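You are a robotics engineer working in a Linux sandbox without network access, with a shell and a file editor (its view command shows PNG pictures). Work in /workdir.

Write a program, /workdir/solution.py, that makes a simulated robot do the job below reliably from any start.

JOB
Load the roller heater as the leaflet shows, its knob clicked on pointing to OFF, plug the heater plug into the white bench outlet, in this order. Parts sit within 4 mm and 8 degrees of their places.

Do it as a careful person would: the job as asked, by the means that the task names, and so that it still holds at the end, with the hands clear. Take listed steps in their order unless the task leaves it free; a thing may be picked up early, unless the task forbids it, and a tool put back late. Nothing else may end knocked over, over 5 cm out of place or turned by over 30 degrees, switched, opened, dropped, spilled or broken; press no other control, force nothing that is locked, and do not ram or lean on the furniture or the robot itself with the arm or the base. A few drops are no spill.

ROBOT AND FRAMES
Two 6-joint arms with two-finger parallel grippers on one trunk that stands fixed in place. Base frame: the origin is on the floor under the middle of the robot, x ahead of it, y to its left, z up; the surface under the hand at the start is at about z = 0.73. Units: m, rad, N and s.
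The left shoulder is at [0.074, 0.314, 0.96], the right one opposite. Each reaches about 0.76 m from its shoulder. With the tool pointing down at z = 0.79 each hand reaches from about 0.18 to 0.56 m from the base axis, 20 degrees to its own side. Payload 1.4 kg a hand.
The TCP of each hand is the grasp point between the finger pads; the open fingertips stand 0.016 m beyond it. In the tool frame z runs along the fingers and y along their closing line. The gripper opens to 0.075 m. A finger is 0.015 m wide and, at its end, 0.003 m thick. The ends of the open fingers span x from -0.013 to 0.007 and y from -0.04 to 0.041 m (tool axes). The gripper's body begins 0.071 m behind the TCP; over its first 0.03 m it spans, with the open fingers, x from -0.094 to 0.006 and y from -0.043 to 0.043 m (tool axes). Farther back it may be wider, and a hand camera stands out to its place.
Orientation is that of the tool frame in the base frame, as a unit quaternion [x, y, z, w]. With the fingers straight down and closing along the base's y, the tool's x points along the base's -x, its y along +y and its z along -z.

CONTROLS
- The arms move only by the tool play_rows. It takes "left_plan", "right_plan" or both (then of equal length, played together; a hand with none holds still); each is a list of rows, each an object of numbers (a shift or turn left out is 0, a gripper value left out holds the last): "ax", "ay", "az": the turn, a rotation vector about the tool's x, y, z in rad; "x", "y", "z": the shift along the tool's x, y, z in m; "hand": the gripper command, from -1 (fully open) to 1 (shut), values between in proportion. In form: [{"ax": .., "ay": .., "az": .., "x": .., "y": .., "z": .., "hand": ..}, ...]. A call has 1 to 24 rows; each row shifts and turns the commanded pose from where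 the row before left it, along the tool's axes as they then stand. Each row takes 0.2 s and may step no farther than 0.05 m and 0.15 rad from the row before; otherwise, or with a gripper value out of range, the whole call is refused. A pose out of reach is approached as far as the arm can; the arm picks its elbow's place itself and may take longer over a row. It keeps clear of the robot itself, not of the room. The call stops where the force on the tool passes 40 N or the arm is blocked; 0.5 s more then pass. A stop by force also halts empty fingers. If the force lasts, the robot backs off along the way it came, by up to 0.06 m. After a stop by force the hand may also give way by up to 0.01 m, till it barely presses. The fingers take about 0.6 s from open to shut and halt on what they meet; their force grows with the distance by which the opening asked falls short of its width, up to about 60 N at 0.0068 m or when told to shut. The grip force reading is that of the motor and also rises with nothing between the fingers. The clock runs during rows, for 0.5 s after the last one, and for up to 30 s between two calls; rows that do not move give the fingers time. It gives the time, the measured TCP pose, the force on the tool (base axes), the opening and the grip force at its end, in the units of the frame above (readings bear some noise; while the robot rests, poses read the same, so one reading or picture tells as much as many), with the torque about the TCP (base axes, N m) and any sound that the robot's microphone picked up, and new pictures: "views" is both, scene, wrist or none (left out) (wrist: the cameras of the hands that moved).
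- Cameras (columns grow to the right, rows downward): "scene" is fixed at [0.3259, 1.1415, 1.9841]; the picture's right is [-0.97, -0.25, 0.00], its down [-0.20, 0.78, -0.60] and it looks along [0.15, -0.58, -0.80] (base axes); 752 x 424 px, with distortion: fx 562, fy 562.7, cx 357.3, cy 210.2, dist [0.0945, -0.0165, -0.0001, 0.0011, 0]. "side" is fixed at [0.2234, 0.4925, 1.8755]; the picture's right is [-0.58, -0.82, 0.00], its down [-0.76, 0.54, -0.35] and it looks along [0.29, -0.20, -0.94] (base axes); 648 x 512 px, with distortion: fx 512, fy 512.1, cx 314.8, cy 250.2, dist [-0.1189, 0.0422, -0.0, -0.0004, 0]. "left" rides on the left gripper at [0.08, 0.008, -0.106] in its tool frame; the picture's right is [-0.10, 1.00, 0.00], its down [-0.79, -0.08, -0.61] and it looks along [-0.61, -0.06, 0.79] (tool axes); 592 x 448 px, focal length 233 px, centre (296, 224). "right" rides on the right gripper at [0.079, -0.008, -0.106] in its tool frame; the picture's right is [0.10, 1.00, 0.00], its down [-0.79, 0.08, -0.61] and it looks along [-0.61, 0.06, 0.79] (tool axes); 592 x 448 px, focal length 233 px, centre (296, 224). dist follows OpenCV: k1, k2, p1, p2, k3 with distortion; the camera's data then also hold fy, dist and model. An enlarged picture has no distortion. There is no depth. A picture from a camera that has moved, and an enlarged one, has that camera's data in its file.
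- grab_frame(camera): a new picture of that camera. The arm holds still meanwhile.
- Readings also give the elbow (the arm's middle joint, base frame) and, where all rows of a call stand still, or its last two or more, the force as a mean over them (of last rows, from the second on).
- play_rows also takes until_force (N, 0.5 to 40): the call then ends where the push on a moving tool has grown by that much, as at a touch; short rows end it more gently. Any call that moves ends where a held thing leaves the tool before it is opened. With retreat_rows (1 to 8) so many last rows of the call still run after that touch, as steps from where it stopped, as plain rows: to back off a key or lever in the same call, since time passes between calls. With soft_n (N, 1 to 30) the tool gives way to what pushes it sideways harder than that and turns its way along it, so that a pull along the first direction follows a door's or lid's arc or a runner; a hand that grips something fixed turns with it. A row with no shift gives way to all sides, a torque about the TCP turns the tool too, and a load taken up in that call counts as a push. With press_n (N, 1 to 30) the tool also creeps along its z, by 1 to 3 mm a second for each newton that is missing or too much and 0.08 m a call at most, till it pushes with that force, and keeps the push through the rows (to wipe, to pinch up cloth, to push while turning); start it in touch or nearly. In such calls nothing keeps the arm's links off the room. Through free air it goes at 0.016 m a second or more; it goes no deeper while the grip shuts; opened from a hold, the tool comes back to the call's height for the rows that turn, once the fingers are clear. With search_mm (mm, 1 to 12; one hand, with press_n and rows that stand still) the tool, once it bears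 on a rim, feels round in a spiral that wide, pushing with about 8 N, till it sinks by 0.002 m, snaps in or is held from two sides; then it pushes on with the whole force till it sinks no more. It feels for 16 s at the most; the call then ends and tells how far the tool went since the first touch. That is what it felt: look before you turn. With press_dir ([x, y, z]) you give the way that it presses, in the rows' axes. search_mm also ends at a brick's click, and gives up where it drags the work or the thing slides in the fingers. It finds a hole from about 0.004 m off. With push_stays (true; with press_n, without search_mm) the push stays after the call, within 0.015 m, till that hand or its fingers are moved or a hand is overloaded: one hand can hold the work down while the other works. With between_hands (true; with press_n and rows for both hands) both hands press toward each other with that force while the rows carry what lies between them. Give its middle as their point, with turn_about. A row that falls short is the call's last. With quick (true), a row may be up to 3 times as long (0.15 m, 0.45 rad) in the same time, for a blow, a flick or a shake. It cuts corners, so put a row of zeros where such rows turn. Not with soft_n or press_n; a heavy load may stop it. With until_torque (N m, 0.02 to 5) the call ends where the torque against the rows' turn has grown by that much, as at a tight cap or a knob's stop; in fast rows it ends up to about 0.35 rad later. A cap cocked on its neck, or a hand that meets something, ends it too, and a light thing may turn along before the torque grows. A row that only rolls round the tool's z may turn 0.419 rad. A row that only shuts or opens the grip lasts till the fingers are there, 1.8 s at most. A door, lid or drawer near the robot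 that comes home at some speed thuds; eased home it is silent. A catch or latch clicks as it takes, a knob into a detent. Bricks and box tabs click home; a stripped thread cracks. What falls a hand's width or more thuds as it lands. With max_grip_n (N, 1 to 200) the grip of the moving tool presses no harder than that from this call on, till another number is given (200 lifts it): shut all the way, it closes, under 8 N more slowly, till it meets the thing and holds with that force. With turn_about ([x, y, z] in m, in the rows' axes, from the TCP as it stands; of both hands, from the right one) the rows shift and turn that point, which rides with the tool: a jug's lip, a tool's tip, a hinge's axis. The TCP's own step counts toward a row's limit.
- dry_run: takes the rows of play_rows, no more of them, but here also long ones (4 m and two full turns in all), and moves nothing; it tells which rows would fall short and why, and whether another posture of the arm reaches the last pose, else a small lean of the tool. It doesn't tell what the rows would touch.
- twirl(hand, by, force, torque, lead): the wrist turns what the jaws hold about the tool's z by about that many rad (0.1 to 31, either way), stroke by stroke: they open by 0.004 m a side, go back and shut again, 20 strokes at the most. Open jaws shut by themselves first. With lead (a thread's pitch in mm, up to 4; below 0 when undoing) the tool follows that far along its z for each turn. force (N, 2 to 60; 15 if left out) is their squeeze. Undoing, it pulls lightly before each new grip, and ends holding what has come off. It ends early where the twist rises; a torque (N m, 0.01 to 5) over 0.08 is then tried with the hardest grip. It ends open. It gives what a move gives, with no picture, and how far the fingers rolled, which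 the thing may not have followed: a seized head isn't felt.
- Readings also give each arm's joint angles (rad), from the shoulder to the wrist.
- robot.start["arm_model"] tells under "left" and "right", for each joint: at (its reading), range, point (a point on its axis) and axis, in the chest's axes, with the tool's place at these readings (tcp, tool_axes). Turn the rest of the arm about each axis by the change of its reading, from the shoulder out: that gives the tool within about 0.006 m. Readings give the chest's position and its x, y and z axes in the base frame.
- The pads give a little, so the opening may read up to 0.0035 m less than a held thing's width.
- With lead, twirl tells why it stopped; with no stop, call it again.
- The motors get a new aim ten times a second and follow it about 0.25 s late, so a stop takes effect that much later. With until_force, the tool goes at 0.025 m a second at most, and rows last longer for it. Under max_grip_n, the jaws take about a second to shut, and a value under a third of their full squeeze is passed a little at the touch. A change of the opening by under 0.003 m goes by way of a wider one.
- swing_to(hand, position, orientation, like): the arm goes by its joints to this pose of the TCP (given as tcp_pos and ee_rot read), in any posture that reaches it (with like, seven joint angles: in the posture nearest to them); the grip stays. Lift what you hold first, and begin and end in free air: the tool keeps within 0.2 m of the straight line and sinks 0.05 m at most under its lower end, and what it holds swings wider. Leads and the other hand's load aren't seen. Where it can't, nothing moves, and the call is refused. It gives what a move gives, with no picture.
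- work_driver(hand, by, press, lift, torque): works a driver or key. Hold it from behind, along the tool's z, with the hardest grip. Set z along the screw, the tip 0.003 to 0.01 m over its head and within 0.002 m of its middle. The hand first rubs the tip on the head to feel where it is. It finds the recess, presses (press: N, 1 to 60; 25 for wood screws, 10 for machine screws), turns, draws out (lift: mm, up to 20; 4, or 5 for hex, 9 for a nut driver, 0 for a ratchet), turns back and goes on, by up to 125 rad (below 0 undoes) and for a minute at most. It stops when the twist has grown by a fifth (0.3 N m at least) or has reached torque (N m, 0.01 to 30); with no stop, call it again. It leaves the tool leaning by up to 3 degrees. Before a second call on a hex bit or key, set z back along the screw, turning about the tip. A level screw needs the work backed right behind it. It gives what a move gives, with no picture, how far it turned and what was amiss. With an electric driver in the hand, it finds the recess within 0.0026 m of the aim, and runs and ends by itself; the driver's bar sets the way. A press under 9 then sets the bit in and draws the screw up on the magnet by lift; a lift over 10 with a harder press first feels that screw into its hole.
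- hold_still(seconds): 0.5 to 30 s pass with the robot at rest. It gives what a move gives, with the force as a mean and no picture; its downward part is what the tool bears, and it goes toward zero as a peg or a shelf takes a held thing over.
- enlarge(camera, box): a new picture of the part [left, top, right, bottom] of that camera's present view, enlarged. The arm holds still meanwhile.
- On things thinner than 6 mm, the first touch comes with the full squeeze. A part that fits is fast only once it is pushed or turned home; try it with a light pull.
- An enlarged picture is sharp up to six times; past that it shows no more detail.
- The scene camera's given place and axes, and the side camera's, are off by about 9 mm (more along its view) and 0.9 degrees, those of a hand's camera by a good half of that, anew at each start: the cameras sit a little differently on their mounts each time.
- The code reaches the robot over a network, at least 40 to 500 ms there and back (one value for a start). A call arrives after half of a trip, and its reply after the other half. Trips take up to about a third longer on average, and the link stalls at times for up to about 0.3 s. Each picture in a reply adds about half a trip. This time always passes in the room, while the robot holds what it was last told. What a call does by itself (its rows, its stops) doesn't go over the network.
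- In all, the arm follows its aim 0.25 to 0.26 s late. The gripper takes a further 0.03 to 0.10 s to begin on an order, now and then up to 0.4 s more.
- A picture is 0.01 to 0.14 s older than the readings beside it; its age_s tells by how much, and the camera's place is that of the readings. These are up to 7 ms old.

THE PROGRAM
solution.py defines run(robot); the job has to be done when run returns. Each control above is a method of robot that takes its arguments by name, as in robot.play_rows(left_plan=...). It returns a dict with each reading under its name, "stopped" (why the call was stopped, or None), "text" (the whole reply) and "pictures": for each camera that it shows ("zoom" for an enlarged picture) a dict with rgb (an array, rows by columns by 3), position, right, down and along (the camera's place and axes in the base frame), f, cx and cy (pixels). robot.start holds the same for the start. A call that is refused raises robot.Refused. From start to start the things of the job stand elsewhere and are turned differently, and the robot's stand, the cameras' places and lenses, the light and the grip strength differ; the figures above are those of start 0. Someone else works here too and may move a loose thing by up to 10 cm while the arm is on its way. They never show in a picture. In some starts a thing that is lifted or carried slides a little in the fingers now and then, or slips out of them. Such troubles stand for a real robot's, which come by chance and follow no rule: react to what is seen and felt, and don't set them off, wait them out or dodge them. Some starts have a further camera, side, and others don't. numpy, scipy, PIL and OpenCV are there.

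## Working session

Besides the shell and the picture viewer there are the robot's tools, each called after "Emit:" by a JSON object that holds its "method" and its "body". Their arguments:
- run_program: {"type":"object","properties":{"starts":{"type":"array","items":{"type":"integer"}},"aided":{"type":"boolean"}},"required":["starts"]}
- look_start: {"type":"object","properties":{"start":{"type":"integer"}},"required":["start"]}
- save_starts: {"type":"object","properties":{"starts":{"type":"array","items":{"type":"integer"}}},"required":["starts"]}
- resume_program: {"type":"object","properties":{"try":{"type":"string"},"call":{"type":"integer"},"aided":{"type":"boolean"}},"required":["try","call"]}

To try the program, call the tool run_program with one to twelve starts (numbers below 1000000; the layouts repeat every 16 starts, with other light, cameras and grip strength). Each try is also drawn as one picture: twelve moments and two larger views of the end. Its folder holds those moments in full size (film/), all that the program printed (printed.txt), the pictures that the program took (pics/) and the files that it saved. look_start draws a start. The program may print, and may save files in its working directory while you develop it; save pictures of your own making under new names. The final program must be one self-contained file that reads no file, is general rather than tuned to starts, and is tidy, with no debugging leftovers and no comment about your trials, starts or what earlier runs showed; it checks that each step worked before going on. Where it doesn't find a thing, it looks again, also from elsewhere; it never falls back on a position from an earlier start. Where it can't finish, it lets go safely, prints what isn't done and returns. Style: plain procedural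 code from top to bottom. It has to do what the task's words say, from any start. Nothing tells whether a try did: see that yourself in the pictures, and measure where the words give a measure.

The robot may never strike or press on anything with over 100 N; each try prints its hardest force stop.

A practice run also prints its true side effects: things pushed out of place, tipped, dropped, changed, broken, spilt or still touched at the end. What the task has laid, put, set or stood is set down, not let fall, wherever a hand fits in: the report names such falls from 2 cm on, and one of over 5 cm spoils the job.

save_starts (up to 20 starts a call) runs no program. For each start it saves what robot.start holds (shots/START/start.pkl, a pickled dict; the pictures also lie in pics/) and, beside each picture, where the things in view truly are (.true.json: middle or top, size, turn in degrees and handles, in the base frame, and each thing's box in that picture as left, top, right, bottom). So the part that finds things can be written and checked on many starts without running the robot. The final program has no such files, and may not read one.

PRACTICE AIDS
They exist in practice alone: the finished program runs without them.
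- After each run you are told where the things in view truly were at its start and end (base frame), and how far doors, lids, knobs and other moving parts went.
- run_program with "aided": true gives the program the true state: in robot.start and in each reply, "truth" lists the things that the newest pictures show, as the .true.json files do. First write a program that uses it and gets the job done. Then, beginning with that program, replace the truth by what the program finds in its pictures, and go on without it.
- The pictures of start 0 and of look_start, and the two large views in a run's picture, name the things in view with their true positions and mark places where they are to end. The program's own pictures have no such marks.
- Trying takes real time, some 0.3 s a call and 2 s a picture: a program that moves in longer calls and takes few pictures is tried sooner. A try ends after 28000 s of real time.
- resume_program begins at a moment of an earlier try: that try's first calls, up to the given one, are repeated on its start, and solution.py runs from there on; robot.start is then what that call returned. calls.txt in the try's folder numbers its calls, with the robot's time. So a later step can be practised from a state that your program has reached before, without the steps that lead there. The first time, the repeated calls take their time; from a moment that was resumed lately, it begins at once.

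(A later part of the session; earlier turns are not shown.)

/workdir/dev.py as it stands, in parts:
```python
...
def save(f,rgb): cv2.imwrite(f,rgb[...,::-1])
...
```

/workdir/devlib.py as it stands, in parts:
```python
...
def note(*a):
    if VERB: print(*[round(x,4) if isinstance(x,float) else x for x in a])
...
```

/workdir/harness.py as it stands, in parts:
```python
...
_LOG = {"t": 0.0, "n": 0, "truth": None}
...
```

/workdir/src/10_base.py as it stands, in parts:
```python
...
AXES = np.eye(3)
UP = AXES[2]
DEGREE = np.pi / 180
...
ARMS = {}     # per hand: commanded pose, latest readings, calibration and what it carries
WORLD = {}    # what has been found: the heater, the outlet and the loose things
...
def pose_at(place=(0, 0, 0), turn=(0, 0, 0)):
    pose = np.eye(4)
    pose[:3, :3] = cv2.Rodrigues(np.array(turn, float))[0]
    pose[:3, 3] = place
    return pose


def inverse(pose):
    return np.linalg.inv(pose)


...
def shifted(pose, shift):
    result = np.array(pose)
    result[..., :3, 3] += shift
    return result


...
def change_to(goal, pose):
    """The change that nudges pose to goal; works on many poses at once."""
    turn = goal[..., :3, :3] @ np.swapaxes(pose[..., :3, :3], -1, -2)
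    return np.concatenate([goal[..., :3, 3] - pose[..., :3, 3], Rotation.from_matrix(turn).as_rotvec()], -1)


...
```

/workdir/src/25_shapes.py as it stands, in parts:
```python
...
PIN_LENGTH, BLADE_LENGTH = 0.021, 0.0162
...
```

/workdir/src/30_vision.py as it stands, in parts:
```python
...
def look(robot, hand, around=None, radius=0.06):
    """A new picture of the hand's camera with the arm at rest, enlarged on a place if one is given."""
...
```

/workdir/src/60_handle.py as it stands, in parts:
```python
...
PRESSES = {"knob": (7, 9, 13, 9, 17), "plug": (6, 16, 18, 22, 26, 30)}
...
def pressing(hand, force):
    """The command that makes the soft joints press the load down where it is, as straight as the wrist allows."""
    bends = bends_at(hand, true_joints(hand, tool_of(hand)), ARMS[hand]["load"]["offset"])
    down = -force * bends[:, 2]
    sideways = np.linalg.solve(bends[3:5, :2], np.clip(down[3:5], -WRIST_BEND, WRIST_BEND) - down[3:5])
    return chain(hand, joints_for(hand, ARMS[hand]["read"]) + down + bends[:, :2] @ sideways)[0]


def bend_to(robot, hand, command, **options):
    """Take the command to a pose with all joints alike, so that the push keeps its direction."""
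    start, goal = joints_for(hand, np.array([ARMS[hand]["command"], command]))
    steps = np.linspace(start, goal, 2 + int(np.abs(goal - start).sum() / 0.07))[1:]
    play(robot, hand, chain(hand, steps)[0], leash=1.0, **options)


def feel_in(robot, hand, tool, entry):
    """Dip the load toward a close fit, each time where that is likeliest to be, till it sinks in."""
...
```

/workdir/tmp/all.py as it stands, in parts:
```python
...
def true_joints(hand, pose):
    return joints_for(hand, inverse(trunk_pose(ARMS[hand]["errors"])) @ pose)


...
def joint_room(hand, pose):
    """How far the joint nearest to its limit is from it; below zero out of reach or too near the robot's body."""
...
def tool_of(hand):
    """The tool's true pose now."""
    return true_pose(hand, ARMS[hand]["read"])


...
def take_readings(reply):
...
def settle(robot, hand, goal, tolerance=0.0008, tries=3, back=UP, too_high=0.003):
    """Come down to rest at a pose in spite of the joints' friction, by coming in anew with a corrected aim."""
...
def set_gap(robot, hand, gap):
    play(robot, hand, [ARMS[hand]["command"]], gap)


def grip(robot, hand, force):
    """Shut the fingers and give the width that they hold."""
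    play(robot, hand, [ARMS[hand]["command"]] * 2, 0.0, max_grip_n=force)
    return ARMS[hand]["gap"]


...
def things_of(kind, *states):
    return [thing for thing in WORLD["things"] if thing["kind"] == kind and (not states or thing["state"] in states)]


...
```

```bash
cd /workdir; cat src/55_plan.py src/25_shapes.py
```

```text
# ---------------------------------------------------------------- choosing grasps
# A table of grasps gives for each: the tool's pose in the thing's frame as it closes ("tool") and once the pads
# have turned the thing square to them ("hold"), the width gripped, the fingers' gap before that, and a dislike.

LEAVING_SLACK = 0.006    # how much wider than a thing the fingers open to let it go


def alike_poses(kind, pose):
    """A pose, turned about the thing's axis in the ways that are as good; a knob's pointer counts once it stands."""
    count = 2 if kind == "cover" else 1 if kind == "plug" or kind == "knob" and upright(pose) else 36
    return pose @ tool_pose((0, 0, 0), np.arange(count) * 2 * np.pi / count, np.pi)


def grasp_table(contact, heading, pitch, roll, beyond, width, dislike, slack=0.014):
    """Grasps that meet the thing at a point of contact, which lies by beyond past the TCP."""
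    heading, pitch, roll = (angle * DEGREE for angle in np.broadcast_arrays(heading, pitch, roll))
    skew = np.abs(roll) < 1
    tool = tool_pose(contact, heading, pitch, roll)
    hold = tool_pose(contact, heading, np.where(skew, np.arctan2(np.sin(pitch) * np.cos(roll), np.cos(pitch)), pitch),
                     roll * ~skew)
    back = -np.reshape(beyond, (-1, 1))
    return {"tool": shifted(tool, back * tool[:, :3, 2]), "hold": shifted(hold, back * hold[:, :3, 2]),
            "width": width + 0 * pitch, "gap": np.minimum(width + slack + 0 * pitch, OPEN_GAP), "dislike": dislike}


def over_floor(floor, pitch, beyond):
    """The height of the point of contact at which the fingertips end at this floor."""
    return floor + (FINGERTIP[2] - beyond) * np.cos(pitch * DEGREE) + FINGERTIP[0] * np.sin(pitch * DEGREE)


def usual_grasps(kind):
    if kind == "cover":
        way, pitch, beyond = combinations((0, 1, 2), np.arange(12, 77, 4), (0.008, 0.011))
        contact = np.c_[0 * way, -0.02 * (way > 1), over_floor(2 * COVER[2] + 0.0035, pitch, beyond)]
        return grasp_table(contact, 90 * (way > 0), pitch, 0, beyond, np.where(way > 0, 2 * HANDLE[0], 2 * HANDLE[1]),
                           ((pitch - 36) / 16) ** 2 + 100 * beyond + way / 4)
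    if kind == "plug":
        heading, lean, beyond, slack = combinations((0, 90, 180, 270), np.arange(25, 56, 5), (0.008, 0.012), (0.014, 0.008))
        return grasp_table((0, 0, 0.008), heading, 90 + lean, 0, beyond, np.where(heading % 180, 2 * PLUG[0], 2 * PLUG[1]),
                           np.abs(lean - 45) / 20 + 100 * (beyond - 0.008) + 150 * (0.014 - slack), slack)
    radius, height = ROUND[kind]
    if kind == "knob":
        heading, pitch = combinations(np.arange(0, 360, 10), np.arange(0, 56, 5))
        return grasp_table(np.outer(over_floor(0.0045, pitch, 0.009), UP), heading, pitch, 0, 0.009, 2 * radius,
                           np.abs(pitch - 20) / 30)
    pitch, beyond, down = combinations(np.arange(10, 71, 4), (0, 0.005, 0.01), (0.012, 0.006))
    return grasp_table(np.outer(height - down, UP), 0, pitch, 0, beyond, 2 * radius,
                       np.abs(pitch - 34) / 40 + 150 * beyond + 150 * (0.012 - down))


def skew_grasps(radius, height):
    """Grasps with the camera rolled aside. The upper pad meets the roller's rim, which stays there as the roller turns."""
    heading, pitch, roll, beyond, rim = combinations((0, 3, 7), np.arange(53, 78, 3), np.r_[-45:-19:5, 20:46:5],
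                                                     (0.004, 0.008), (0.008, 0.005))
    down = (rim + radius * np.sin(np.abs(roll) * DEGREE)) / np.cos(roll * DEGREE)
    table = grasp_table(np.outer(height - down, UP), heading, pitch, roll, beyond, 2 * radius,
                        np.abs(roll) / 12 + 200 * (beyond - 0.004) + 200 * (0.008 - rim), 0.014 + 0.00045 * np.abs(roll))
    return dict(table, hold=shifted(table["hold"], np.outer(down - rim, UP)))


def all_grasps(kind, pose):
    """The usual grasps and more: skew ones for a thing that stands far off, and all round one that has fallen."""
    tables = [usual_grasps(kind)]
    if kind == "plug":
        heading, pitch, roll = combinations((0, 90, 180, 270), np.arange(45, 136, 15), (0, 180))
        width = np.where(heading % 180, 2 * PLUG[0], 2 * PLUG[1])
        tables.append(grasp_table((0, 0, PLUG[2]), heading, pitch, roll, 0.01, width, 1 + 0 * pitch))
    elif kind in ROWS and upright(pose):
        tables.append(skew_grasps(*ROUND[kind]))
    elif kind in ROUND and not upright(pose):
        radius, height = ROUND[kind]
        pitch, roll, beyond, slack = combinations(np.r_[36:64:4, 70:120:10, 120:145:4], (0, 180), (0.006, 0.011), (0.014, 0.006))
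        contact = np.outer(height * (0.5 + 0.2 * (pitch < 65) - 0.3 * (pitch > 115)), UP)
        tables.append(grasp_table(contact, 0, pitch, roll, beyond, 2 * radius, 100 * beyond + 400 * (0.014 - slack), slack))
        roll, beyond = combinations((-90, 90), (0.006, 0.011))
        tables.append(grasp_table((0, 0, height / 2), 0, 90, roll, beyond, height, 1 + 100 * beyond))
    return {name: np.concatenate([table[name] for table in tables]) for name in tables[0]}


def rating(hand, tools, gap, blocks, lift=0.008, least=0.0015):
    """How good tool poses are for coming down to them from lift above: zero at best, minus infinity at worst."""
    result = np.full(tools.shape[:-2], -np.inf)
    tools = tools.reshape(-1, 4, 4)
    joints = true_joints(hand, shifted(tools, lift * UP))
    index = np.flatnonzero(((joints > JOINT_LOW - 0.1) & (joints < JOINT_HIGH + 0.1)).all(1) & (tools[:, 2, 2] < -0.15))
    room = np.minimum(joint_room(hand, tools[index]), joint_room(hand, shifted(tools[index], lift * UP)))
    index, room = index[room > 0], room[room > 0]
    if len(index):
        local = hand_points(hand, gap)
        points, tips = carried(tools[index], local), local[:, 2] > -0.015
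        away = distances(points, blocks)
        touching = away.min(1) < least
        away[:, tips] = distances(points[:, tips] + 0.01 * UP, blocks)
        cost = (3 * np.log1p(np.exp(-away / 0.003).sum(1)) + 2 * np.exp(-room / 0.1)
                + 2 * np.exp(-(STRAIGHT_ELBOW - joints[index, 2]) ** 2 / 0.15) + 0.3 * (joints[index, 4:] ** 2).sum(1))
        result.flat[index] = np.where(touching, -np.inf, -cost)
    return result


def lift_for(kind, pose):
    """From how high above a pose a thing has to come straight down to it."""
    return ENTRY[kind] + 0.016 if upright(pose) and pose[2, 3] > BENCH_Z + 0.015 else 0.008


def ratings_at(hand, thing, pose, grasps, gaps):
    """These grasps of a thing at a pose, in each of its symmetric turns, with their ratings."""
    kind = thing["kind"]
    tools = alike_poses(kind, pose)[None] @ grasps[:, None]
    level_cover = kind == "cover" and bool(pose[2, 2] > 0.995)
    blocks = obstacles(but=thing) + [block(pose, *COVER[:2], 0, pose[2, 3] + 2 * COVER[2])] * level_cover
    rated = np.full(tools.shape[:2], -np.inf)
    for gap in np.unique(gaps):
        rated[gaps == gap] = rating(hand, tools[gaps == gap], min(gap, OPEN_GAP), blocks, lift_for(kind, pose))
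    return tools, rated


def takings(hand, thing, start, table):
    """Those grasps of a table that can take a thing at start, each with its best tool pose and its rating."""
    tools, rated = ratings_at(hand, thing, start, table["tool"], table["gap"])
    table = dict(table, tool=tools[np.arange(len(tools)), rated.argmax(1)], rating=rated.max(1) - table["dislike"])
    return {name: column[np.isfinite(table["rating"])] for name, column in table.items()}


def best_of(hand, thing, table, goal):
    """The row of these takings that serves best to put the thing at its goal, if it has one."""
    total = table["rating"]
    if not len(total):
        return {"rating": -np.inf}
    if goal is not None:
        total = total + ratings_at(hand, thing, goal, table["hold"], table["width"] + LEAVING_SLACK)[1].max(1)
    return dict({name: column[total.argmax()] for name, column in table.items()}, rating=total.max())


def best_grasp(hand, thing, start, goal=None):
    """The grasp that serves best to take a thing from start to goal. The plug has no goal when it is to be passed on."""
    kind = thing["kind"]
    best = best_of(hand, thing, takings(hand, thing, start, usual_grasps(kind)), goal)
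    if best["rating"] > -3 or kind == "plug" and goal is None:
        return best
    return max(best, best_of(hand, thing, takings(hand, thing, start, all_grasps(kind, start)), goal),
               key=lambda grasp: grasp["rating"])


# ---------------------------------------------------------------- shapes

# Sections of a finger: height along the tool's z, the x of its back edge, its thickness.
FINGER = [(0.016, -0.005, 0.003), (-0.003, -0.018, 0.005), (-0.058, -0.07, 0.026)]
FINGERTIP = (0.005, 0.0016, 0.016)

# The heater's frame: on the bench under the middle of the dark plate, x to the back row, y away from the knob.
PLATE_X, PLATE_Y, PLATE_Z = 0.0799, 0.1109, 0.04
BODY_X, BODY_Y, BODY_Z, BAND_Z = 0.092, (-0.188, 0.122), 0.0362, 0.0216
WELL, WELL_RADIUS = (0.045, -0.151), 0.0205
SHAFT = (-0.045, -0.151)
PEG_TOP = 0.0895
LEAFLET = (0.08, 0.23, 0, BENCH_Z + 0.3, (0.29, 0.2))    # the room that is kept free for its stand
ROWS = {"large": {"x": 0.049, "count": 4, "pitch": 0.055, "peg": 0.0115, "tip": 0.0089},
        "medium": {"x": -0.005, "count": 4, "pitch": 0.055, "peg": 0.0085, "tip": 0.006},
        "small": {"x": -0.052, "count": 5, "pitch": 0.043, "peg": 0.006, "tip": 0.0035}}
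PEGS = [(kind, row["x"], (k - (row["count"] - 1) / 2) * row["pitch"])
        for kind, row in ROWS.items() for k in range(row["count"])]
# Where the foot of each part comes to rest, and how far above that it first meets the heater.
SEAT_Z = {"large": 0.042, "medium": 0.042, "small": 0.042, "knob": BODY_Z, "pot": BAND_Z, "cover": BODY_Z}
ENTRY = {"large": 0.0475, "medium": 0.0475, "small": 0.0475, "knob": 0.01, "pot": 0.015, "cover": 0.068,
         "plug": 0.021}


def heater_edges(eye):
    plate = rectangle(-PLATE_X, PLATE_X, -PLATE_Y, PLATE_Y, PLATE_Z, 0.006, (24, 16), 1)
    plate[facing(plate, eye), 2] = BODY_Z
    body = rectangle(-BODY_X, BODY_X, *BODY_Y, BODY_Z, 0.015, (28, 16), -1)
    body[facing(body, eye), 2] = BAND_Z
    rows = [plate, body, ring([*WELL, BODY_Z], WELL_RADIUS, 16, 1)]
    for kind, x, y in PEGS:
        rows += [flanks(x, y, ROWS[kind]["peg"], PLATE_Z + 0.012, PEG_TOP - 0.008, eye, 4),
                 ring([x, y, PEG_TOP], ROWS[kind]["tip"], 10)]
    rows = np.vstack(rows)
    pegs = [(x, y, ROWS[kind]["peg"], PLATE_Z, PEG_TOP) for kind, x, y in PEGS]
    return rows[~behind_posts(rows[:, :3], eye, pegs)]


# Round things, each in a frame at the middle of its foot: radius and height.
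ROUND = {"large": (0.0187, 0.062), "medium": (0.0148, 0.062), "small": (0.0118, 0.062),
         "pot": (0.02, 0.044), "knob": (0.015, 0.018)}
POINTER, POINTER_WIDE, POINTER_Z = (0.0018, 0.0141), 0.00174, 0.01845


def round_edges(kind, eye):
    radius, height = ROUND[kind]
    top, foot = ring([0, 0, height - 0.0007], radius - 0.0001, 28), ring([0, 0, 0.0003], radius - 0.0001, 28)
    rows = [top[facing(top, eye) == (eye[2] < height)], foot[facing(foot, eye) == (eye[2] > 0)]]
    aside = np.hypot(eye[0], eye[1])
    if aside > 1.5 * radius and kind in ROWS:
        rows += [flanks(0, 0, radius - 0.00122, 0.008, height - 0.008, eye, 12)]
        rows += [flanks(0, 0, radius, z + 0.001, z + 0.003, eye, 2) for z in (0, height - 0.004)]
    elif aside > 1.5 * radius:
        rows.append(flanks(0, 0, radius, 0.002, height - 0.002, eye, 12 if kind == "pot" else 8))
    if eye[2] > height + (0.35 * aside if kind in ROWS else 0.01):
        rows.append(ring([0, 0, height], 0.004, 10, -1) if kind in ROWS else
                    ring([0, 0, height], 0.0166, 18, -1) if kind == "pot" else
                    rectangle(*POINTER, -POINTER_WIDE, POINTER_WIDE, POINTER_Z, 0.0005, (2, 10), -1))
    return np.vstack(rows)


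# The cover's frame is at the middle of its foot, with y along the handle: half sizes of the box and the handle.
COVER, HANDLE = (0.0851, 0.1164, 0.039), (0.0077, 0.0348, 0.0097)
HANDLE_Z = 0.0884


def handle_edges(eye):
    """The handle's outline, about its own middle."""
    return box_outline((0, 0, 0), HANDLE, 0.0037, eye, (4, 14, 6), -1)


def cover_edges(eye):
    """The whole cover's outline, about the middle of the handle."""
    box = box_outline((0, 0, COVER[2] - HANDLE_Z), COVER, 0.006, eye, (16, 20, 8), -1)
    return np.vstack([box[~behind_box(box, eye, (0, 0, 0), HANDLE)], handle_edges(eye)])


# The frames of the outlet and the plug meet when it is plugged in: z out of the outlet, x toward the round pin.
OUTLET_Z, OUTLET_PLATE, OUTLET_BASE, OUTLET_RING = 0.036, 0.04, 0.06, 0.025
ROUND_PIN, BLADES = (0.0079, 0.0), [(-0.004, -0.00635), (-0.004, 0.00635)]
PLUG = (0.0138, 0.0128, 0.01485)    # half sizes of the body
PIN_LENGTH, BLADE_LENGTH = 0.021, 0.0162


def outlet_edges(eye):
    return np.vstack([ring([0, 0, 0], OUTLET_RING, 32, 1), ring([*ROUND_PIN, 0], 0.0028, 12, 1),
                      box_outline((0, 0, -0.004), (OUTLET_PLATE, OUTLET_PLATE, 0.004), 0.002, eye, (10, 10, 1))] +
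                     [rectangle(x - 0.0038, x + 0.0038, y - 0.0013, y + 0.0013, 0, 0.0002, (1, 5), 1)
                      for x, y in BLADES])


def plug_body_edges(eye):
    return box_outline((0, 0, PLUG[2]), PLUG, 0.0035, eye, (10, 10, 10), 1)


def behind_plug(rows, eye):
    return behind_box(rows, eye, (0, 0, PLUG[2]), PLUG)


def filled_outlet_edges(eye):
    rows = np.vstack([outlet_edges(eye), ring([0, 0, 0], OUTLET_RING, 31, 1)])
    return rows[~behind_plug(rows, eye) & (np.hypot(rows[:, 0], rows[:, 1]) > PLUG[0])]


def plug_edges(eye):
    pins = np.vstack([flanks(*ROUND_PIN, 0.00235, 0.002 - PIN_LENGTH, -0.001, eye, 8)] +
                     [box_outline((*blade, -BLADE_LENGTH / 2), (0.0032, 0.0007, BLADE_LENGTH / 2), 0.0002, eye, (2, 0, 4))
                      for blade in BLADES])
    return np.vstack([plug_body_edges(eye), pins[~behind_plug(pins, eye)]])


LEAN = 9 * DEGREE    # a round thing that is let go leaning so far rights itself
COUNTS = {"large": 4, "medium": 4, "small": 5, "pot": 1, "knob": 1, "cover": 1, "outlet": 1, "plug": 1}


def turned_over(kind):
    """The pose that swaps the two ends of a round thing."""
    return pose_at(ROUND[kind][1] * UP, (np.pi, 0, 0))


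def resting_poses(kind):
    """The ways in which a thing can rest on the bench, with its middle over the origin; the usual way first."""
    on_its_side = pose_at(turn=(0, -np.pi / 2, 0))
    if kind == "plug":
        return [shifted(on_its_side @ pose_at((0, 0, -PLUG[2]), k * np.pi / 2 * UP), PLUG[k % 2] * UP) for k in range(4)]
    if kind == "cover":
        return [pose_at()]
    radius, height = ROUND[kind]
    leaning = pose_at(radius * np.sin(LEAN) * UP, (0, LEAN, 0))
    return [pose_at(), leaning, shifted(on_its_side, (height / 2, 0, radius)), turned_over(kind)]


def model_of(kind):
    return {"outlet": outlet_edges, "plug": plug_edges}.get(kind, lambda eye: round_edges(kind, eye))
```

```bash
cd /workdir; cat ex/r5.py; cat harness.py | head -90; cat build.py
```

```text
def experiment(robot):
    restore();take_readings(robot.start)
    WORLD.update(unexplored=[],lost=None)
    note("text: result",load_part(robot,"cover",0,0))
    park(robot,"left")
# ---- development harness
import pickle as _pk, time as _time
np.set_printoptions(precision=2, suppress=True, linewidth=200)
_LOG = {"t": 0.0, "n": 0, "truth": None}
def note(*a):
    with open("log.txt", "a") as f:
        print("%6.1f #%d c%.0f" % (_LOG["t"], _LOG["n"], _time.process_time()), *[round(float(x), 4) if isinstance(x, (float, np.floating)) else x for x in a], file=f)
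def _light(x):
    if isinstance(x, dict): return {k: (np.round(v).astype(np.uint8) if k == "image" else _light(v)) for k, v in x.items()}
    if isinstance(x, list): return [_light(v) for v in x]
    return x
def dump(tag, **data):
    data = _light(data); data.update(ARMS=ARMS, WORLD=WORLD, truth=_LOG["truth"], n=_LOG["n"])
    _pk.dump(data, open("d%04d_%s.pkl" % (_LOG["n"], tag), "wb"))
class _Spy:
    def __init__(self, robot): self._r = robot; self.start = robot.start; self.Refused = robot.Refused
    def __getattr__(self, name):
        f = getattr(self._r, name)
        def call(**k):
            r = f(**k); _LOG["n"] += 1; _LOG["t"] = r.get("time_s", _LOG["t"]); _LOG["truth"] = r.get("truth", _LOG["truth"]); _LOG["reply"] = r
            extra = [l for l in r["text"].split("\n") if not l.startswith(("left_", "right_", "time_s", "chest", "left joints", "right joints")) and l.strip() and "stops so far" not in l]
            if name not in ("grab_frame", "enlarge") and extra: note("  text:", " | ".join(extra)[:330])
            return r
        return call
"""build.py EXPERIMENT.py [STATE.pkl]  -> solution.py for practice;  build.py final -> the clean program"""
import sys,glob,re,pickle,base64,zlib
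src=''.join(open(f).read() for f in sorted(glob.glob('/workdir/src/*.py')))
if sys.argv[1]=='final':
    out=''.join(l for l in src.splitlines(True) if '#DBG' not in l).rstrip()+'\n'
else:
    out=src.replace('def run(robot):','def run_job(robot):')+open('/workdir/harness.py').read()
    if len(sys.argv)>2:
        d=pickle.load(open(sys.argv[2],'rb'));d={k:d[k] for k in('ARMS','WORLD','n')}
        out+='import base64,zlib\n_S=_pk.loads(zlib.decompress(base64.b64decode(%r)))\n'%base64.b64encode(zlib.compress(pickle.dumps(d)))
        out+='def restore():\n    ARMS.update(_S["ARMS"]);WORLD.update(_S["WORLD"]);_LOG["n"]=_S["n"]\n'
    out+=open(sys.argv[1]).read()+'''
def run(robot):
    import traceback
    try: experiment(_Spy(robot))
    except Exception: note(traceback.format_exc()); print(traceback.format_exc()[-600:])
    note("end")
'''
compile(out,'solution.py','exec');open('/workdir/solution.py','w').write(out)
```

```bash
cd /workdir; cat > ex/p1.py <<'E'
def snap(robot,tag):
    v=look(robot,"left",things_of("outlet")[0]["pose"][:3,3]+0.015*UP,0.04)
    cv2.imwrite("s_%s.png"%tag,np.clip(v["image"],0,255).astype(np.uint8)[::-1,::-1,::-1])
def experiment(robot):
    restore();take_readings(robot.start)
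    hand="left";arm=ARMS[hand];tool=WORLD["aim"]
    feel_in(robot,hand,tool,PIN_LENGTH)
    snap(robot,"00")
    for force in PRESSES["plug"]:
        if WORLD["clicked"]: break
        if force < 10:
            bend_to(robot, hand, pressing(hand, force))
        else:
            bend_to(robot, hand, pressing(hand, force + 8), until_force=force)
        note("pushed", force, change_to(tool_of(hand), tool) * 1e3, arm["force"], _LOG["reply"]["left_grasp_force"],arm["gap"],arm["joints"])
        bend_to(robot, hand, shifted(arm["read"], 0.001 * UP))
        snap(robot,"%02d"%force)
E
python build.py ex/p1.py runs/056_start679/d0482_aim.pkl; grep -n "def look" -A28 src/30_vision.py src/40_calib.py src/42_find.py src/45_survey.py | head -90
```

```text
src/30_vision.py:66:def look(robot, hand, around=None, radius=0.06):
src/30_vision.py-67-    """A new picture of the hand's camera with the arm at rest, enlarged on a place if one is given."""
src/30_vision.py-68-    arm = ARMS[hand]
src/30_vision.py-69-    take_readings(robot.hold_still(seconds=0.6))
src/30_vision.py-70-    whole, box = np.array(arm["picture size"]), None
src/30_vision.py-71-    if around is not None:
src/30_vision.py-72-        local = carried(inverse(tool_of(hand) @ camera_mount(hand, arm["errors"])), around)
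src/30_vision.py-73-        depth = max(local[2], 0.03)
src/30_vision.py-74-        zoom = min(whole[1] / (2 * arm["f"] * radius / depth), 6)
src/30_vision.py-75-        size = np.round(whole / zoom)
src/30_vision.py-76-        corner = np.round(np.clip(local[:2] / depth * arm["f"] + (whole - size) / 2, 0, whole - size))
src/30_vision.py-77-        box = [int(v) for v in (*corner, *(corner + size))] if zoom > 1.15 else None
src/30_vision.py-78-    for _ in range(3):
src/30_vision.py-79-        reply = robot.enlarge(camera=hand, box=box) if box else robot.grab_frame(camera=hand)
src/30_vision.py-80-        picture = reply["pictures"]["zoom" if box else hand]
src/30_vision.py-81-        crept = np.linalg.norm(picture["position"] - (arm["raw"] @ arm["mount"])[:3, 3])
src/30_vision.py-82-        if crept < 0.003:
src/30_vision.py-83-            break
src/30_vision.py-84-        note("crept", crept)  #DBG
src/30_vision.py-85-        take_readings(robot.hold_still(seconds=0.5))
src/30_vision.py-86-    return view_from(hand, picture, arm["read"], arm["gap"])
src/30_vision.py-87-
src/30_vision.py-88-
src/30_vision.py-89-def recalibrated(view):
src/30_vision.py-90-    """An earlier picture with the camera's pose by the present calibration."""
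src/30_vision.py-91-    tool = true_pose(view["hand"], view["read"])
src/30_vision.py-92-    return dict(view, tool=tool, pose=tool @ camera_mount(view["hand"], ARMS[view["hand"]]["errors"]))
src/30_vision.py-93-
src/30_vision.py-94-
--
src/42_find.py:105:def lookalikes(kind):
src/42_find.py-106-    """Changes of a thing's pose that its colour doesn't show: swapped ends, or the cover rolled about its handle."""
src/42_find.py-107-    if kind == "cover":
src/42_find.py-108-        return [pose_at(HANDLE_Z * UP, (0, roll, 0)) @ pose_at(-HANDLE_Z * UP) for roll in np.linspace(-0.6, 0.6, 13)]
src/42_find.py-109-    return [pose_at(), turned_over(kind)]
src/42_find.py-110-
src/42_find.py-111-
src/42_find.py-112-def support_at(clues, points):
src/42_find.py-113-    """How much the evidence of some pictures speaks for the lost thing being at these points, from -1 to 1."""
src/42_find.py-114-    total = 0
src/42_find.py-115-    for clue in clues:
src/42_find.py-116-        pixels = project(clue, points)
src/42_find.py-117-        colour = sample(clue["colour"], pixels, outside=0)
src/42_find.py-118-        hidden = np.linalg.norm(points - clue["pose"][:3, 3], axis=-1) > sample(clue["depth"], pixels)
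src/42_find.py-119-        total = total + np.where(hidden, np.maximum(colour, 0), colour)
src/42_find.py-120-    return total / len(clues)
src/42_find.py-121-
src/42_find.py-122-
src/42_find.py-123-def has_colour(view, kind, pose):
src/42_find.py-124-    return support_at([evidence(view, kind)], carried(pose, inside_of(kind))).mean() > 0.1
src/42_find.py-125-
src/42_find.py-126-
src/42_find.py-127-def likeliest(clues, kind, trials, places, count):
src/42_find.py-128-    """Of these trial poses of a thing, shifted to these places, those that its colour speaks for."""
src/42_find.py-129-    if not len(places):
src/42_find.py-130-        return []
src/42_find.py-131-    scores = np.array([support_at(clues, places[:, None] + carried(trial, inside_of(kind))).mean(1) for trial in trials])
src/42_find.py-132-    poses = []
src/42_find.py-133-    while scores.max() > 0.15 and len(poses) < count:
--
src/45_survey.py:17:def look_from(robot, hand, target, swing, slant, distance, roll=0.0, radius=None):
src/45_survey.py-18-    """Take the hand to a viewpoint and give its picture, or None."""
src/45_survey.py-19-    pose = viewpoint(hand, np.asarray(target, float), swing * DEGREE, slant * DEGREE, distance, roll * DEGREE)
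src/45_survey.py-20-    if pose is None or not park(robot, other(hand)) or not travel(robot, hand, pose):
src/45_survey.py-21-        return None
src/45_survey.py-22-    return look(robot, hand, target if radius else None, radius)
src/45_survey.py-23-
src/45_survey.py-24-
src/45_survey.py-25-def calibrate_fingers(robot, hand):
src/45_survey.py-26-    """Find the fingertips against the wall, which tells how the camera sits on its mount."""
src/45_survey.py-27-    side = 1 if hand == "left" else -1
src/45_survey.py-28-    for heading, pitch in ((-15, 70), (0, 62), (-35, 75), (25, 66), (0, 85)):
src/45_survey.py-29-        goal = tool_pose((0.48, 0.2 * side, 1.05), heading * side * DEGREE, pitch * DEGREE)
src/45_survey.py-30-        if travel(robot, hand, goal, OPEN_GAP):
src/45_survey.py-31-            tips = fingertips_in(look(robot, hand, tool_of(hand)[:3, 3], 0.06), ARMS[hand]["gap"])
src/45_survey.py-32-            if tips is not None:
src/45_survey.py-33-                ARMS[hand]["fingertips"].append(tips)
src/45_survey.py-34-                adjust_calibration(2)
src/45_survey.py-35-                return True
src/45_survey.py-36-    return False
src/45_survey.py-37-
src/45_survey.py-38-
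src/45_survey.py-39-def find_heater(robot):
src/45_survey.py-40-    """Look over the bench with the left hand till the heater is found."""
src/45_survey.py-41-    for x, y, slant in ((0.55, 0.3, 30), (0.55, 0.1, 35), (0.55, 0.5, 35), (0.65, 0.3, 45), (0.4, 0.3, 20)):
src/45_survey.py-42-        view = look_from(robot, "left", (x, y, BENCH_Z), 0, slant, 0.38)
src/45_survey.py-43-        rough = None if view is None else heater_roughly(view)
src/45_survey.py-44-        if rough is not None:
src/45_survey.py-45-            WORLD["heater"] = rough
--
```

Emit:
{"method": "resume_program", "body": {"try": "056_start679", "call": 482}}

```text
start 679: the program ran to its end; ended at 818 s after 27 calls; force stops 0; side effects: hr plug is still touched; hr cord is still touched; picture: runs/057_start679/film.png
truly, at the start (base frame, m): large heated roller middle [0.378, 0.239, 0.761], turned 96.0 degrees; large heated roller middle [0.397, 0.166, 0.761], turned 124.0 degrees; large heated roller middle [0.518, 0.016, 0.761], turned 27.0 degrees; large heated roller middle [0.502, -0.215, 0.761], turned 153.0 degrees; medium heated roller middle [0.378, 0.073, 0.761], turned -1.0 degrees; medium heated roller middle [0.432, 0.043, 0.761], turned -63.0 degrees; medium heated roller middle [0.419, -0.099, 0.761], turned 129.0 degrees; medium heated roller middle [0.441, 0.42, 0.761], turned -33.0 degrees; small heated roller middle [0.423, -0.186, 0.761], turned 52.0 degrees; small heated roller middle [0.484, -0.087, 0.761], turned 170.0 degrees; small heated roller middle [0.465, -0.008, 0.761], turned -65.0 degrees; small heated roller middle [0.424, -0.033, 0.761], turned 118.0 degrees; small heated roller middle [0.384, -0.262, 0.761], turned -89.0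 degrees; roller pin pot middle [0.574, 0.446, 0.752], turned -94.0 degrees; clear roller cover middle [0.651, 0.64, 0.779], turned -83.0 degrees; heat knob middle [0.484, 0.378, 0.739], turned -112.0 degrees
truly, at the end (base frame, m): large heated roller middle [0.628, 0.157, 0.803], turned 95.0 degrees; large heated roller middle [0.638, 0.211, 0.803], turned 123.0 degrees; large heated roller middle [0.648, 0.265, 0.803], turned 15.0 degrees; large heated roller middle [0.659, 0.32, 0.803], turned 161.0 degrees; medium heated roller middle [0.586, 0.221, 0.803], turned 27.0 degrees; medium heated roller middle [0.596, 0.275, 0.803], turned -35.0 degrees; medium heated roller middle [0.605, 0.329, 0.803], turned 177.0 degrees; medium heated roller middle [0.576, 0.167, 0.803], turned -70.0 degrees; small heated roller middle [0.552, 0.299, 0.803], turned 88.0 degrees; small heated roller middle [0.544, 0.256, 0.803], turned -171.0 degrees; small heated roller middle [0.529, 0.172, 0.803], turned -78.0 degrees; small heated roller middle [0.537, 0.214, 0.803], turned 136.0 degrees; small heated roller middle [0.559, 0.341, 0.803], turned -41.0 degrees; roller pin pot middle [0.611, 0.09, 0.774], turned -95.0 degrees; clear roller cover middle [0.596, 0.247, 0.815], turned -100.0 degrees; heat knob middle [0.524, 0.107, 0.775], turned -100.0 degrees
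```

```bash
cd /workdir; grep -h "pushed\|feel\|heard" runs/057_start679/log.txt | cut -c1-220; cat > mm.py <<'E'
import sys,glob
from PIL import Image
fs=sorted(sum([glob.glob(a) for a in sys.argv[3:]],[]))
n=int(sys.argv[1]);W=int(sys.argv[2])
ims=[Image.open(f).convert('RGB') for f in fs]
ims=[i.resize((W,int(i.size[1]*W/i.size[0]))) for i in ims]
H=max(i.size[1] for i in ims)
m=Image.new('RGB',(n*W,-(-len(ims)//n)*H))
for k,i in enumerate(ims): m.paste(i,((k%n)*W,(k//n)*H))
m.save('tmp/a.png');print([f.split('/')[-1] for f in fs])
E
python mm.py 4 400 'runs/057_start679/s_*.png'
```

```text
 766.5 #483 c0 feel [0. 0.] [ 1.21 -0.2  14.45 -2.65 -9.45  0.59] [-0.6  0.2  1.1]
 768.9 #486 c0 pushed 6 [  0.1    0.98   8.49  -1.19 -15.06   0.6 ] [ 5.2 -3.4  3.5] 50.0 0.027 [0.559, 1.197, 0.0, 0.902, 0.155, 1.435, -0.166]
 777.5 #490 c0 pushed 16 [  0.28   0.17   7.1  -12.75 -41.27   1.52] [-1.5  1.1  2.6] 49.6 0.027 [0.56, 1.182, 0.0, 0.955, 0.089, 1.443, -0.168]
 785.9 #494 c1 pushed 18 [ -0.41  -1.32   6.34  -9.63 -45.5    1.02] [-1.5  1.3  2. ] 49.5 0.0269 [0.565, 1.183, 0.0, 0.956, 0.086, 1.449, -0.168]
 794.9 #498 c1 pushed 22 [ -0.32  -2.99   3.88  -8.95 -60.42   1.27] [-0.6  1.9  1. ] 49.3 0.0269 [0.569, 1.185, 0.0, 0.974, 0.054, 1.456, -0.173]
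 805.4 #502 c1 pushed 26 [ -0.03  -3.68  -0.76 -23.18 -76.72   0.7 ] [-1.5  2.7  0.1] 48.9 0.0269 [0.569, 1.185, 0.0, 1.009, -0.002, 1.457, -0.169]
 815.7 #506 c1   text: heard: snap | stopped in row 8 (left hand): the force on the tool changed by as much as was asked; the commanded pose now lies on the row's line, as far along as the tool got
 815.7 #506 c1 pushed 30 [ -0.34  -4.74  -1.72 -36.93 -89.26   1.09] [ 2.2 -0.3 -0.3] 48.7 0.0269 [0.567, 1.182, 0.0, 1.031, -0.04, 1.454, -0.166]
['s_00.png', 's_06.png', 's_16.png', 's_18.png', 's_22.png', 's_26.png', 's_30.png']
```

View /workdir/tmp/a.png

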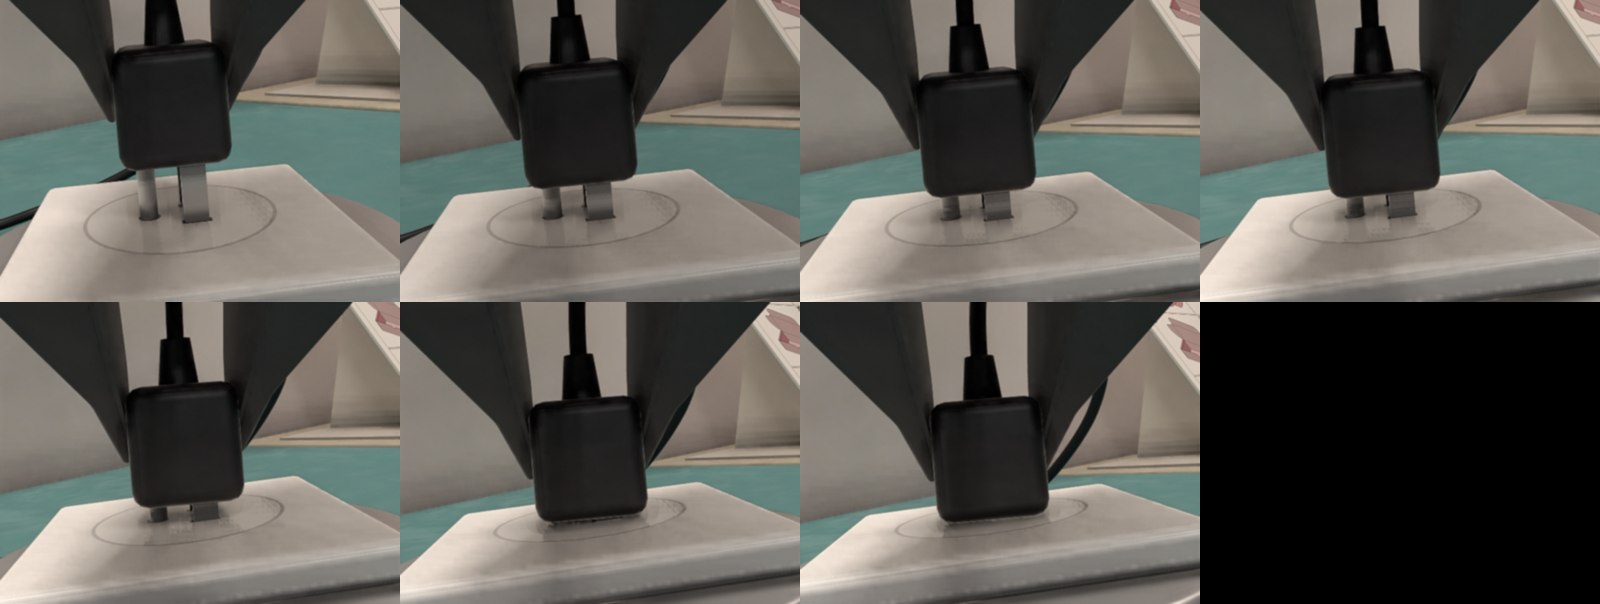

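```bash
cd /workdir; cat > ex/p2.py <<'E'
def snap(robot,tag):
    v=look(robot,"left",things_of("outlet")[0]["pose"][:3,3]+0.015*UP,0.04)
    cv2.imwrite("s_%s.png"%tag,np.clip(v["image"],0,255).astype(np.uint8)[::-1,::-1,::-1])
def push(robot,hand,force,tool):
    arm=ARMS[hand]
    if force < 10:
        bend_to(robot, hand, pressing(hand, force))
    else:
        bend_to(robot, hand, pressing(hand, force + 8), until_force=force)
    note("pushed", force, change_to(tool_of(hand)@arm["load"]["offset"], tool) * 1e3, arm["force"], _LOG["reply"]["left_grasp_force"],arm["gap"],arm["joints"])
    bend_to(robot, hand, shifted(arm["read"], 0.001 * UP))
def experiment(robot):
    restore();take_readings(robot.start)
    hand="left";arm=ARMS[hand];tool=WORLD["aim"];plug=arm["load"];seen=tool@plug["offset"]
    note("pitch",np.arccos(-tool[2,2])/DEGREE)
    feel_in(robot,hand,tool,PIN_LENGTH)
    for force in (6,16): push(robot,hand,force,seen)
    now=tool_of(hand);pose=shifted(seen,(now@plug["offset"]-seen)[2,3]*UP)
    pinch=pose_at((0,0,0.0065))
    tools=np.array([now@pinch@pose_at(turn=a*DEGREE*AXES[1])@inverse(pinch) for a in np.arange(0,31,1)])
    note(np.arccos(-tools[:,2,2])/DEGREE);note(joint_room(hand,tools));note(true_joints(hand,tools)[:,2])
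    ok=joint_room(hand,tools)>0.02
    new=tools[np.flatnonzero(ok).max()]
    arm["load"]=None
    set_gap(robot,hand,plug["width"]+0.012)
    settle(robot,hand,new,0.002)
    snap(robot,"00")
    grip(robot,hand,200)
    plug["offset"]=inverse(tool_of(hand))@pose;arm["load"]=plug
    snap(robot,"01")
    for force in (14,16,18,20,22,26,30):
        if WORLD["clicked"]: break
        push(robot,hand,force,seen)
        snap(robot,"%02d"%force)
E
python build.py ex/p2.py runs/056_start679/d0482_aim.pkl
```

```text
(no output)
```

Emit:
{"method": "resume_program", "body": {"try": "056_start679", "call": 482}}

```text
start 679: the program ran to its end; ended at 800 s after 21 calls; force stops 0; side effects: hr plug is still touched; hr cord is still touched; picture: runs/058_start679/film.png
truly, at the start (base frame, m): large heated roller middle [0.378, 0.239, 0.761], turned 96.0 degrees; large heated roller middle [0.397, 0.166, 0.761], turned 124.0 degrees; large heated roller middle [0.518, 0.016, 0.761], turned 27.0 degrees; large heated roller middle [0.502, -0.215, 0.761], turned 153.0 degrees; medium heated roller middle [0.378, 0.073, 0.761], turned -1.0 degrees; medium heated roller middle [0.432, 0.043, 0.761], turned -63.0 degrees; medium heated roller middle [0.419, -0.099, 0.761], turned 129.0 degrees; medium heated roller middle [0.441, 0.42, 0.761], turned -33.0 degrees; small heated roller middle [0.423, -0.186, 0.761], turned 52.0 degrees; small heated roller middle [0.484, -0.087, 0.761], turned 170.0 degrees; small heated roller middle [0.465, -0.008, 0.761], turned -65.0 degrees; small heated roller middle [0.424, -0.033, 0.761], turned 118.0 degrees; small heated roller middle [0.384, -0.262, 0.761], turned -89.0 degrees; roller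 pin pot middle [0.574, 0.446, 0.752], turned -94.0 degrees; clear roller cover middle [0.651, 0.64, 0.779], turned -83.0 degrees; heat knob middle [0.484, 0.378, 0.739], turned -112.0 degrees
truly, at the end (base frame, m): large heated roller middle [0.628, 0.157, 0.803], turned 95.0 degrees; large heated roller middle [0.638, 0.211, 0.803], turned 123.0 degrees; large heated roller middle [0.648, 0.265, 0.803], turned 15.0 degrees; large heated roller middle [0.659, 0.32, 0.803], turned 161.0 degrees; medium heated roller middle [0.586, 0.221, 0.803], turned 27.0 degrees; medium heated roller middle [0.596, 0.275, 0.803], turned -35.0 degrees; medium heated roller middle [0.605, 0.329, 0.803], turned 177.0 degrees; medium heated roller middle [0.576, 0.167, 0.803], turned -70.0 degrees; small heated roller middle [0.552, 0.299, 0.803], turned 88.0 degrees; small heated roller middle [0.544, 0.256, 0.803], turned -171.0 degrees; small heated roller middle [0.529, 0.172, 0.803], turned -78.0 degrees; small heated roller middle [0.537, 0.214, 0.803], turned 136.0 degrees; small heated roller middle [0.559, 0.341, 0.803], turned -41.0 degrees; roller pin pot middle [0.611, 0.09, 0.774], turned -95.0 degrees; clear roller cover middle [0.596, 0.247, 0.815], turned -100.0 degrees; heat knob middle [0.524, 0.107, 0.775], turned -100.0 degrees
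```

```bash
cd /workdir; cat runs/058_start679/log.txt | grep -v resync| cut -c1-220; python mm.py 4 400 'runs/058_start679/s_*.png'
```

```text
   0.0 #482 c0 pitch 50.9094
 766.5 #483 c0 feel [0. 0.] [ 1.18 -0.25 14.15 -1.89 -9.8  -1.16] [ 0.2 -0.2  1.3]
 767.7 #484 c0 pushed 6 [  0.43   0.63   8.26  -2.82 -14.32  -0.21] [ 3.8 -3.2  4.2] 49.6 0.027 [0.559, 1.199, 0.0, 0.901, 0.157, 1.435, -0.166]
 775.0 #486 c0   text: stopped in row 6 (left hand): the force on the tool changed by as much as was asked; the commanded pose now lies on the row's line, as far along as the tool got
 775.0 #486 c0 pushed 16 [  1.41  -0.08   6.95 -10.17 -37.5    4.15] [-1.4  0.5  2.5] 49.5 0.027 [0.56, 1.187, 0.0, 0.946, 0.098, 1.442, -0.166]
 775.8 #487 c0 [52.76 51.76 50.76 49.76 48.76 47.76 46.76 45.76 44.76 43.76 42.77 41.77 40.77 39.77 38.77 37.77 36.77 35.77 34.77 33.77 32.78 31.78 30.78 29.78 28.78 27.78 26.78 25.79 24.79 23.79 22.79]
 775.8 #487 c0 [ 0.55  0.51  0.47  0.43  0.38  0.33  0.27  0.2   0.11 -0.02 -1.   -1.   -1.   -1.   -1.   -1.   -1.   -1.   -1.   -1.   -1.   -1.   -1.   -1.   -1.   -1.   -1.   -1.   -1.   -1.   -1.  ]
 775.8 #487 c0 [2.18 2.22 2.26 2.3  2.35 2.4  2.46 2.53 2.62 2.75 2.9  2.9  2.9  2.9  2.9  2.9  2.9  2.9  2.9  2.9  2.9  2.9  2.9  2.9  2.9  2.9  2.9  2.9  2.9  2.9  2.9 ]
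 779.1 #489 c0 settle left 0 [ 1.1  -1.89  0.47 -2.78 -7.77  2.56]
 780.6 #490 c0 settle left 1 [ 0.09 -0.68  0.44 -3.8  -0.52  1.22]
 789.8 #496 c0   text: stopped in row 6 (left hand): the force on the tool changed by as much as was asked; the commanded pose now lies on the row's line, as far along as the tool got
 789.8 #496 c0 pushed 14 [-0.41 -0.02  2.46  0.68 -0.29 -1.7 ] [-4.9  3.3  1.2] 50.0 0.0271 [0.571, 1.368, 0.0, 0.506, 0.503, 1.47, -0.188]
 798.2 #500 c0   text: heard: snap | stopped in row 6 (left hand): the force on the tool changed by as much as was asked; the commanded pose now lies on the row's line, as far along as the tool got
 798.2 #500 c0 pushed 16 [-0.48 -0.68 -1.25 -0.68 -1.66  0.2 ] [-0.5  1.7  0.8] 49.9 0.0271 [0.572, 1.368, 0.0, 0.522, 0.483, 1.473, -0.187]
 800.1 #503 c0 end
['s_00.png', 's_01.png', 's_14.png', 's_16.png']
```

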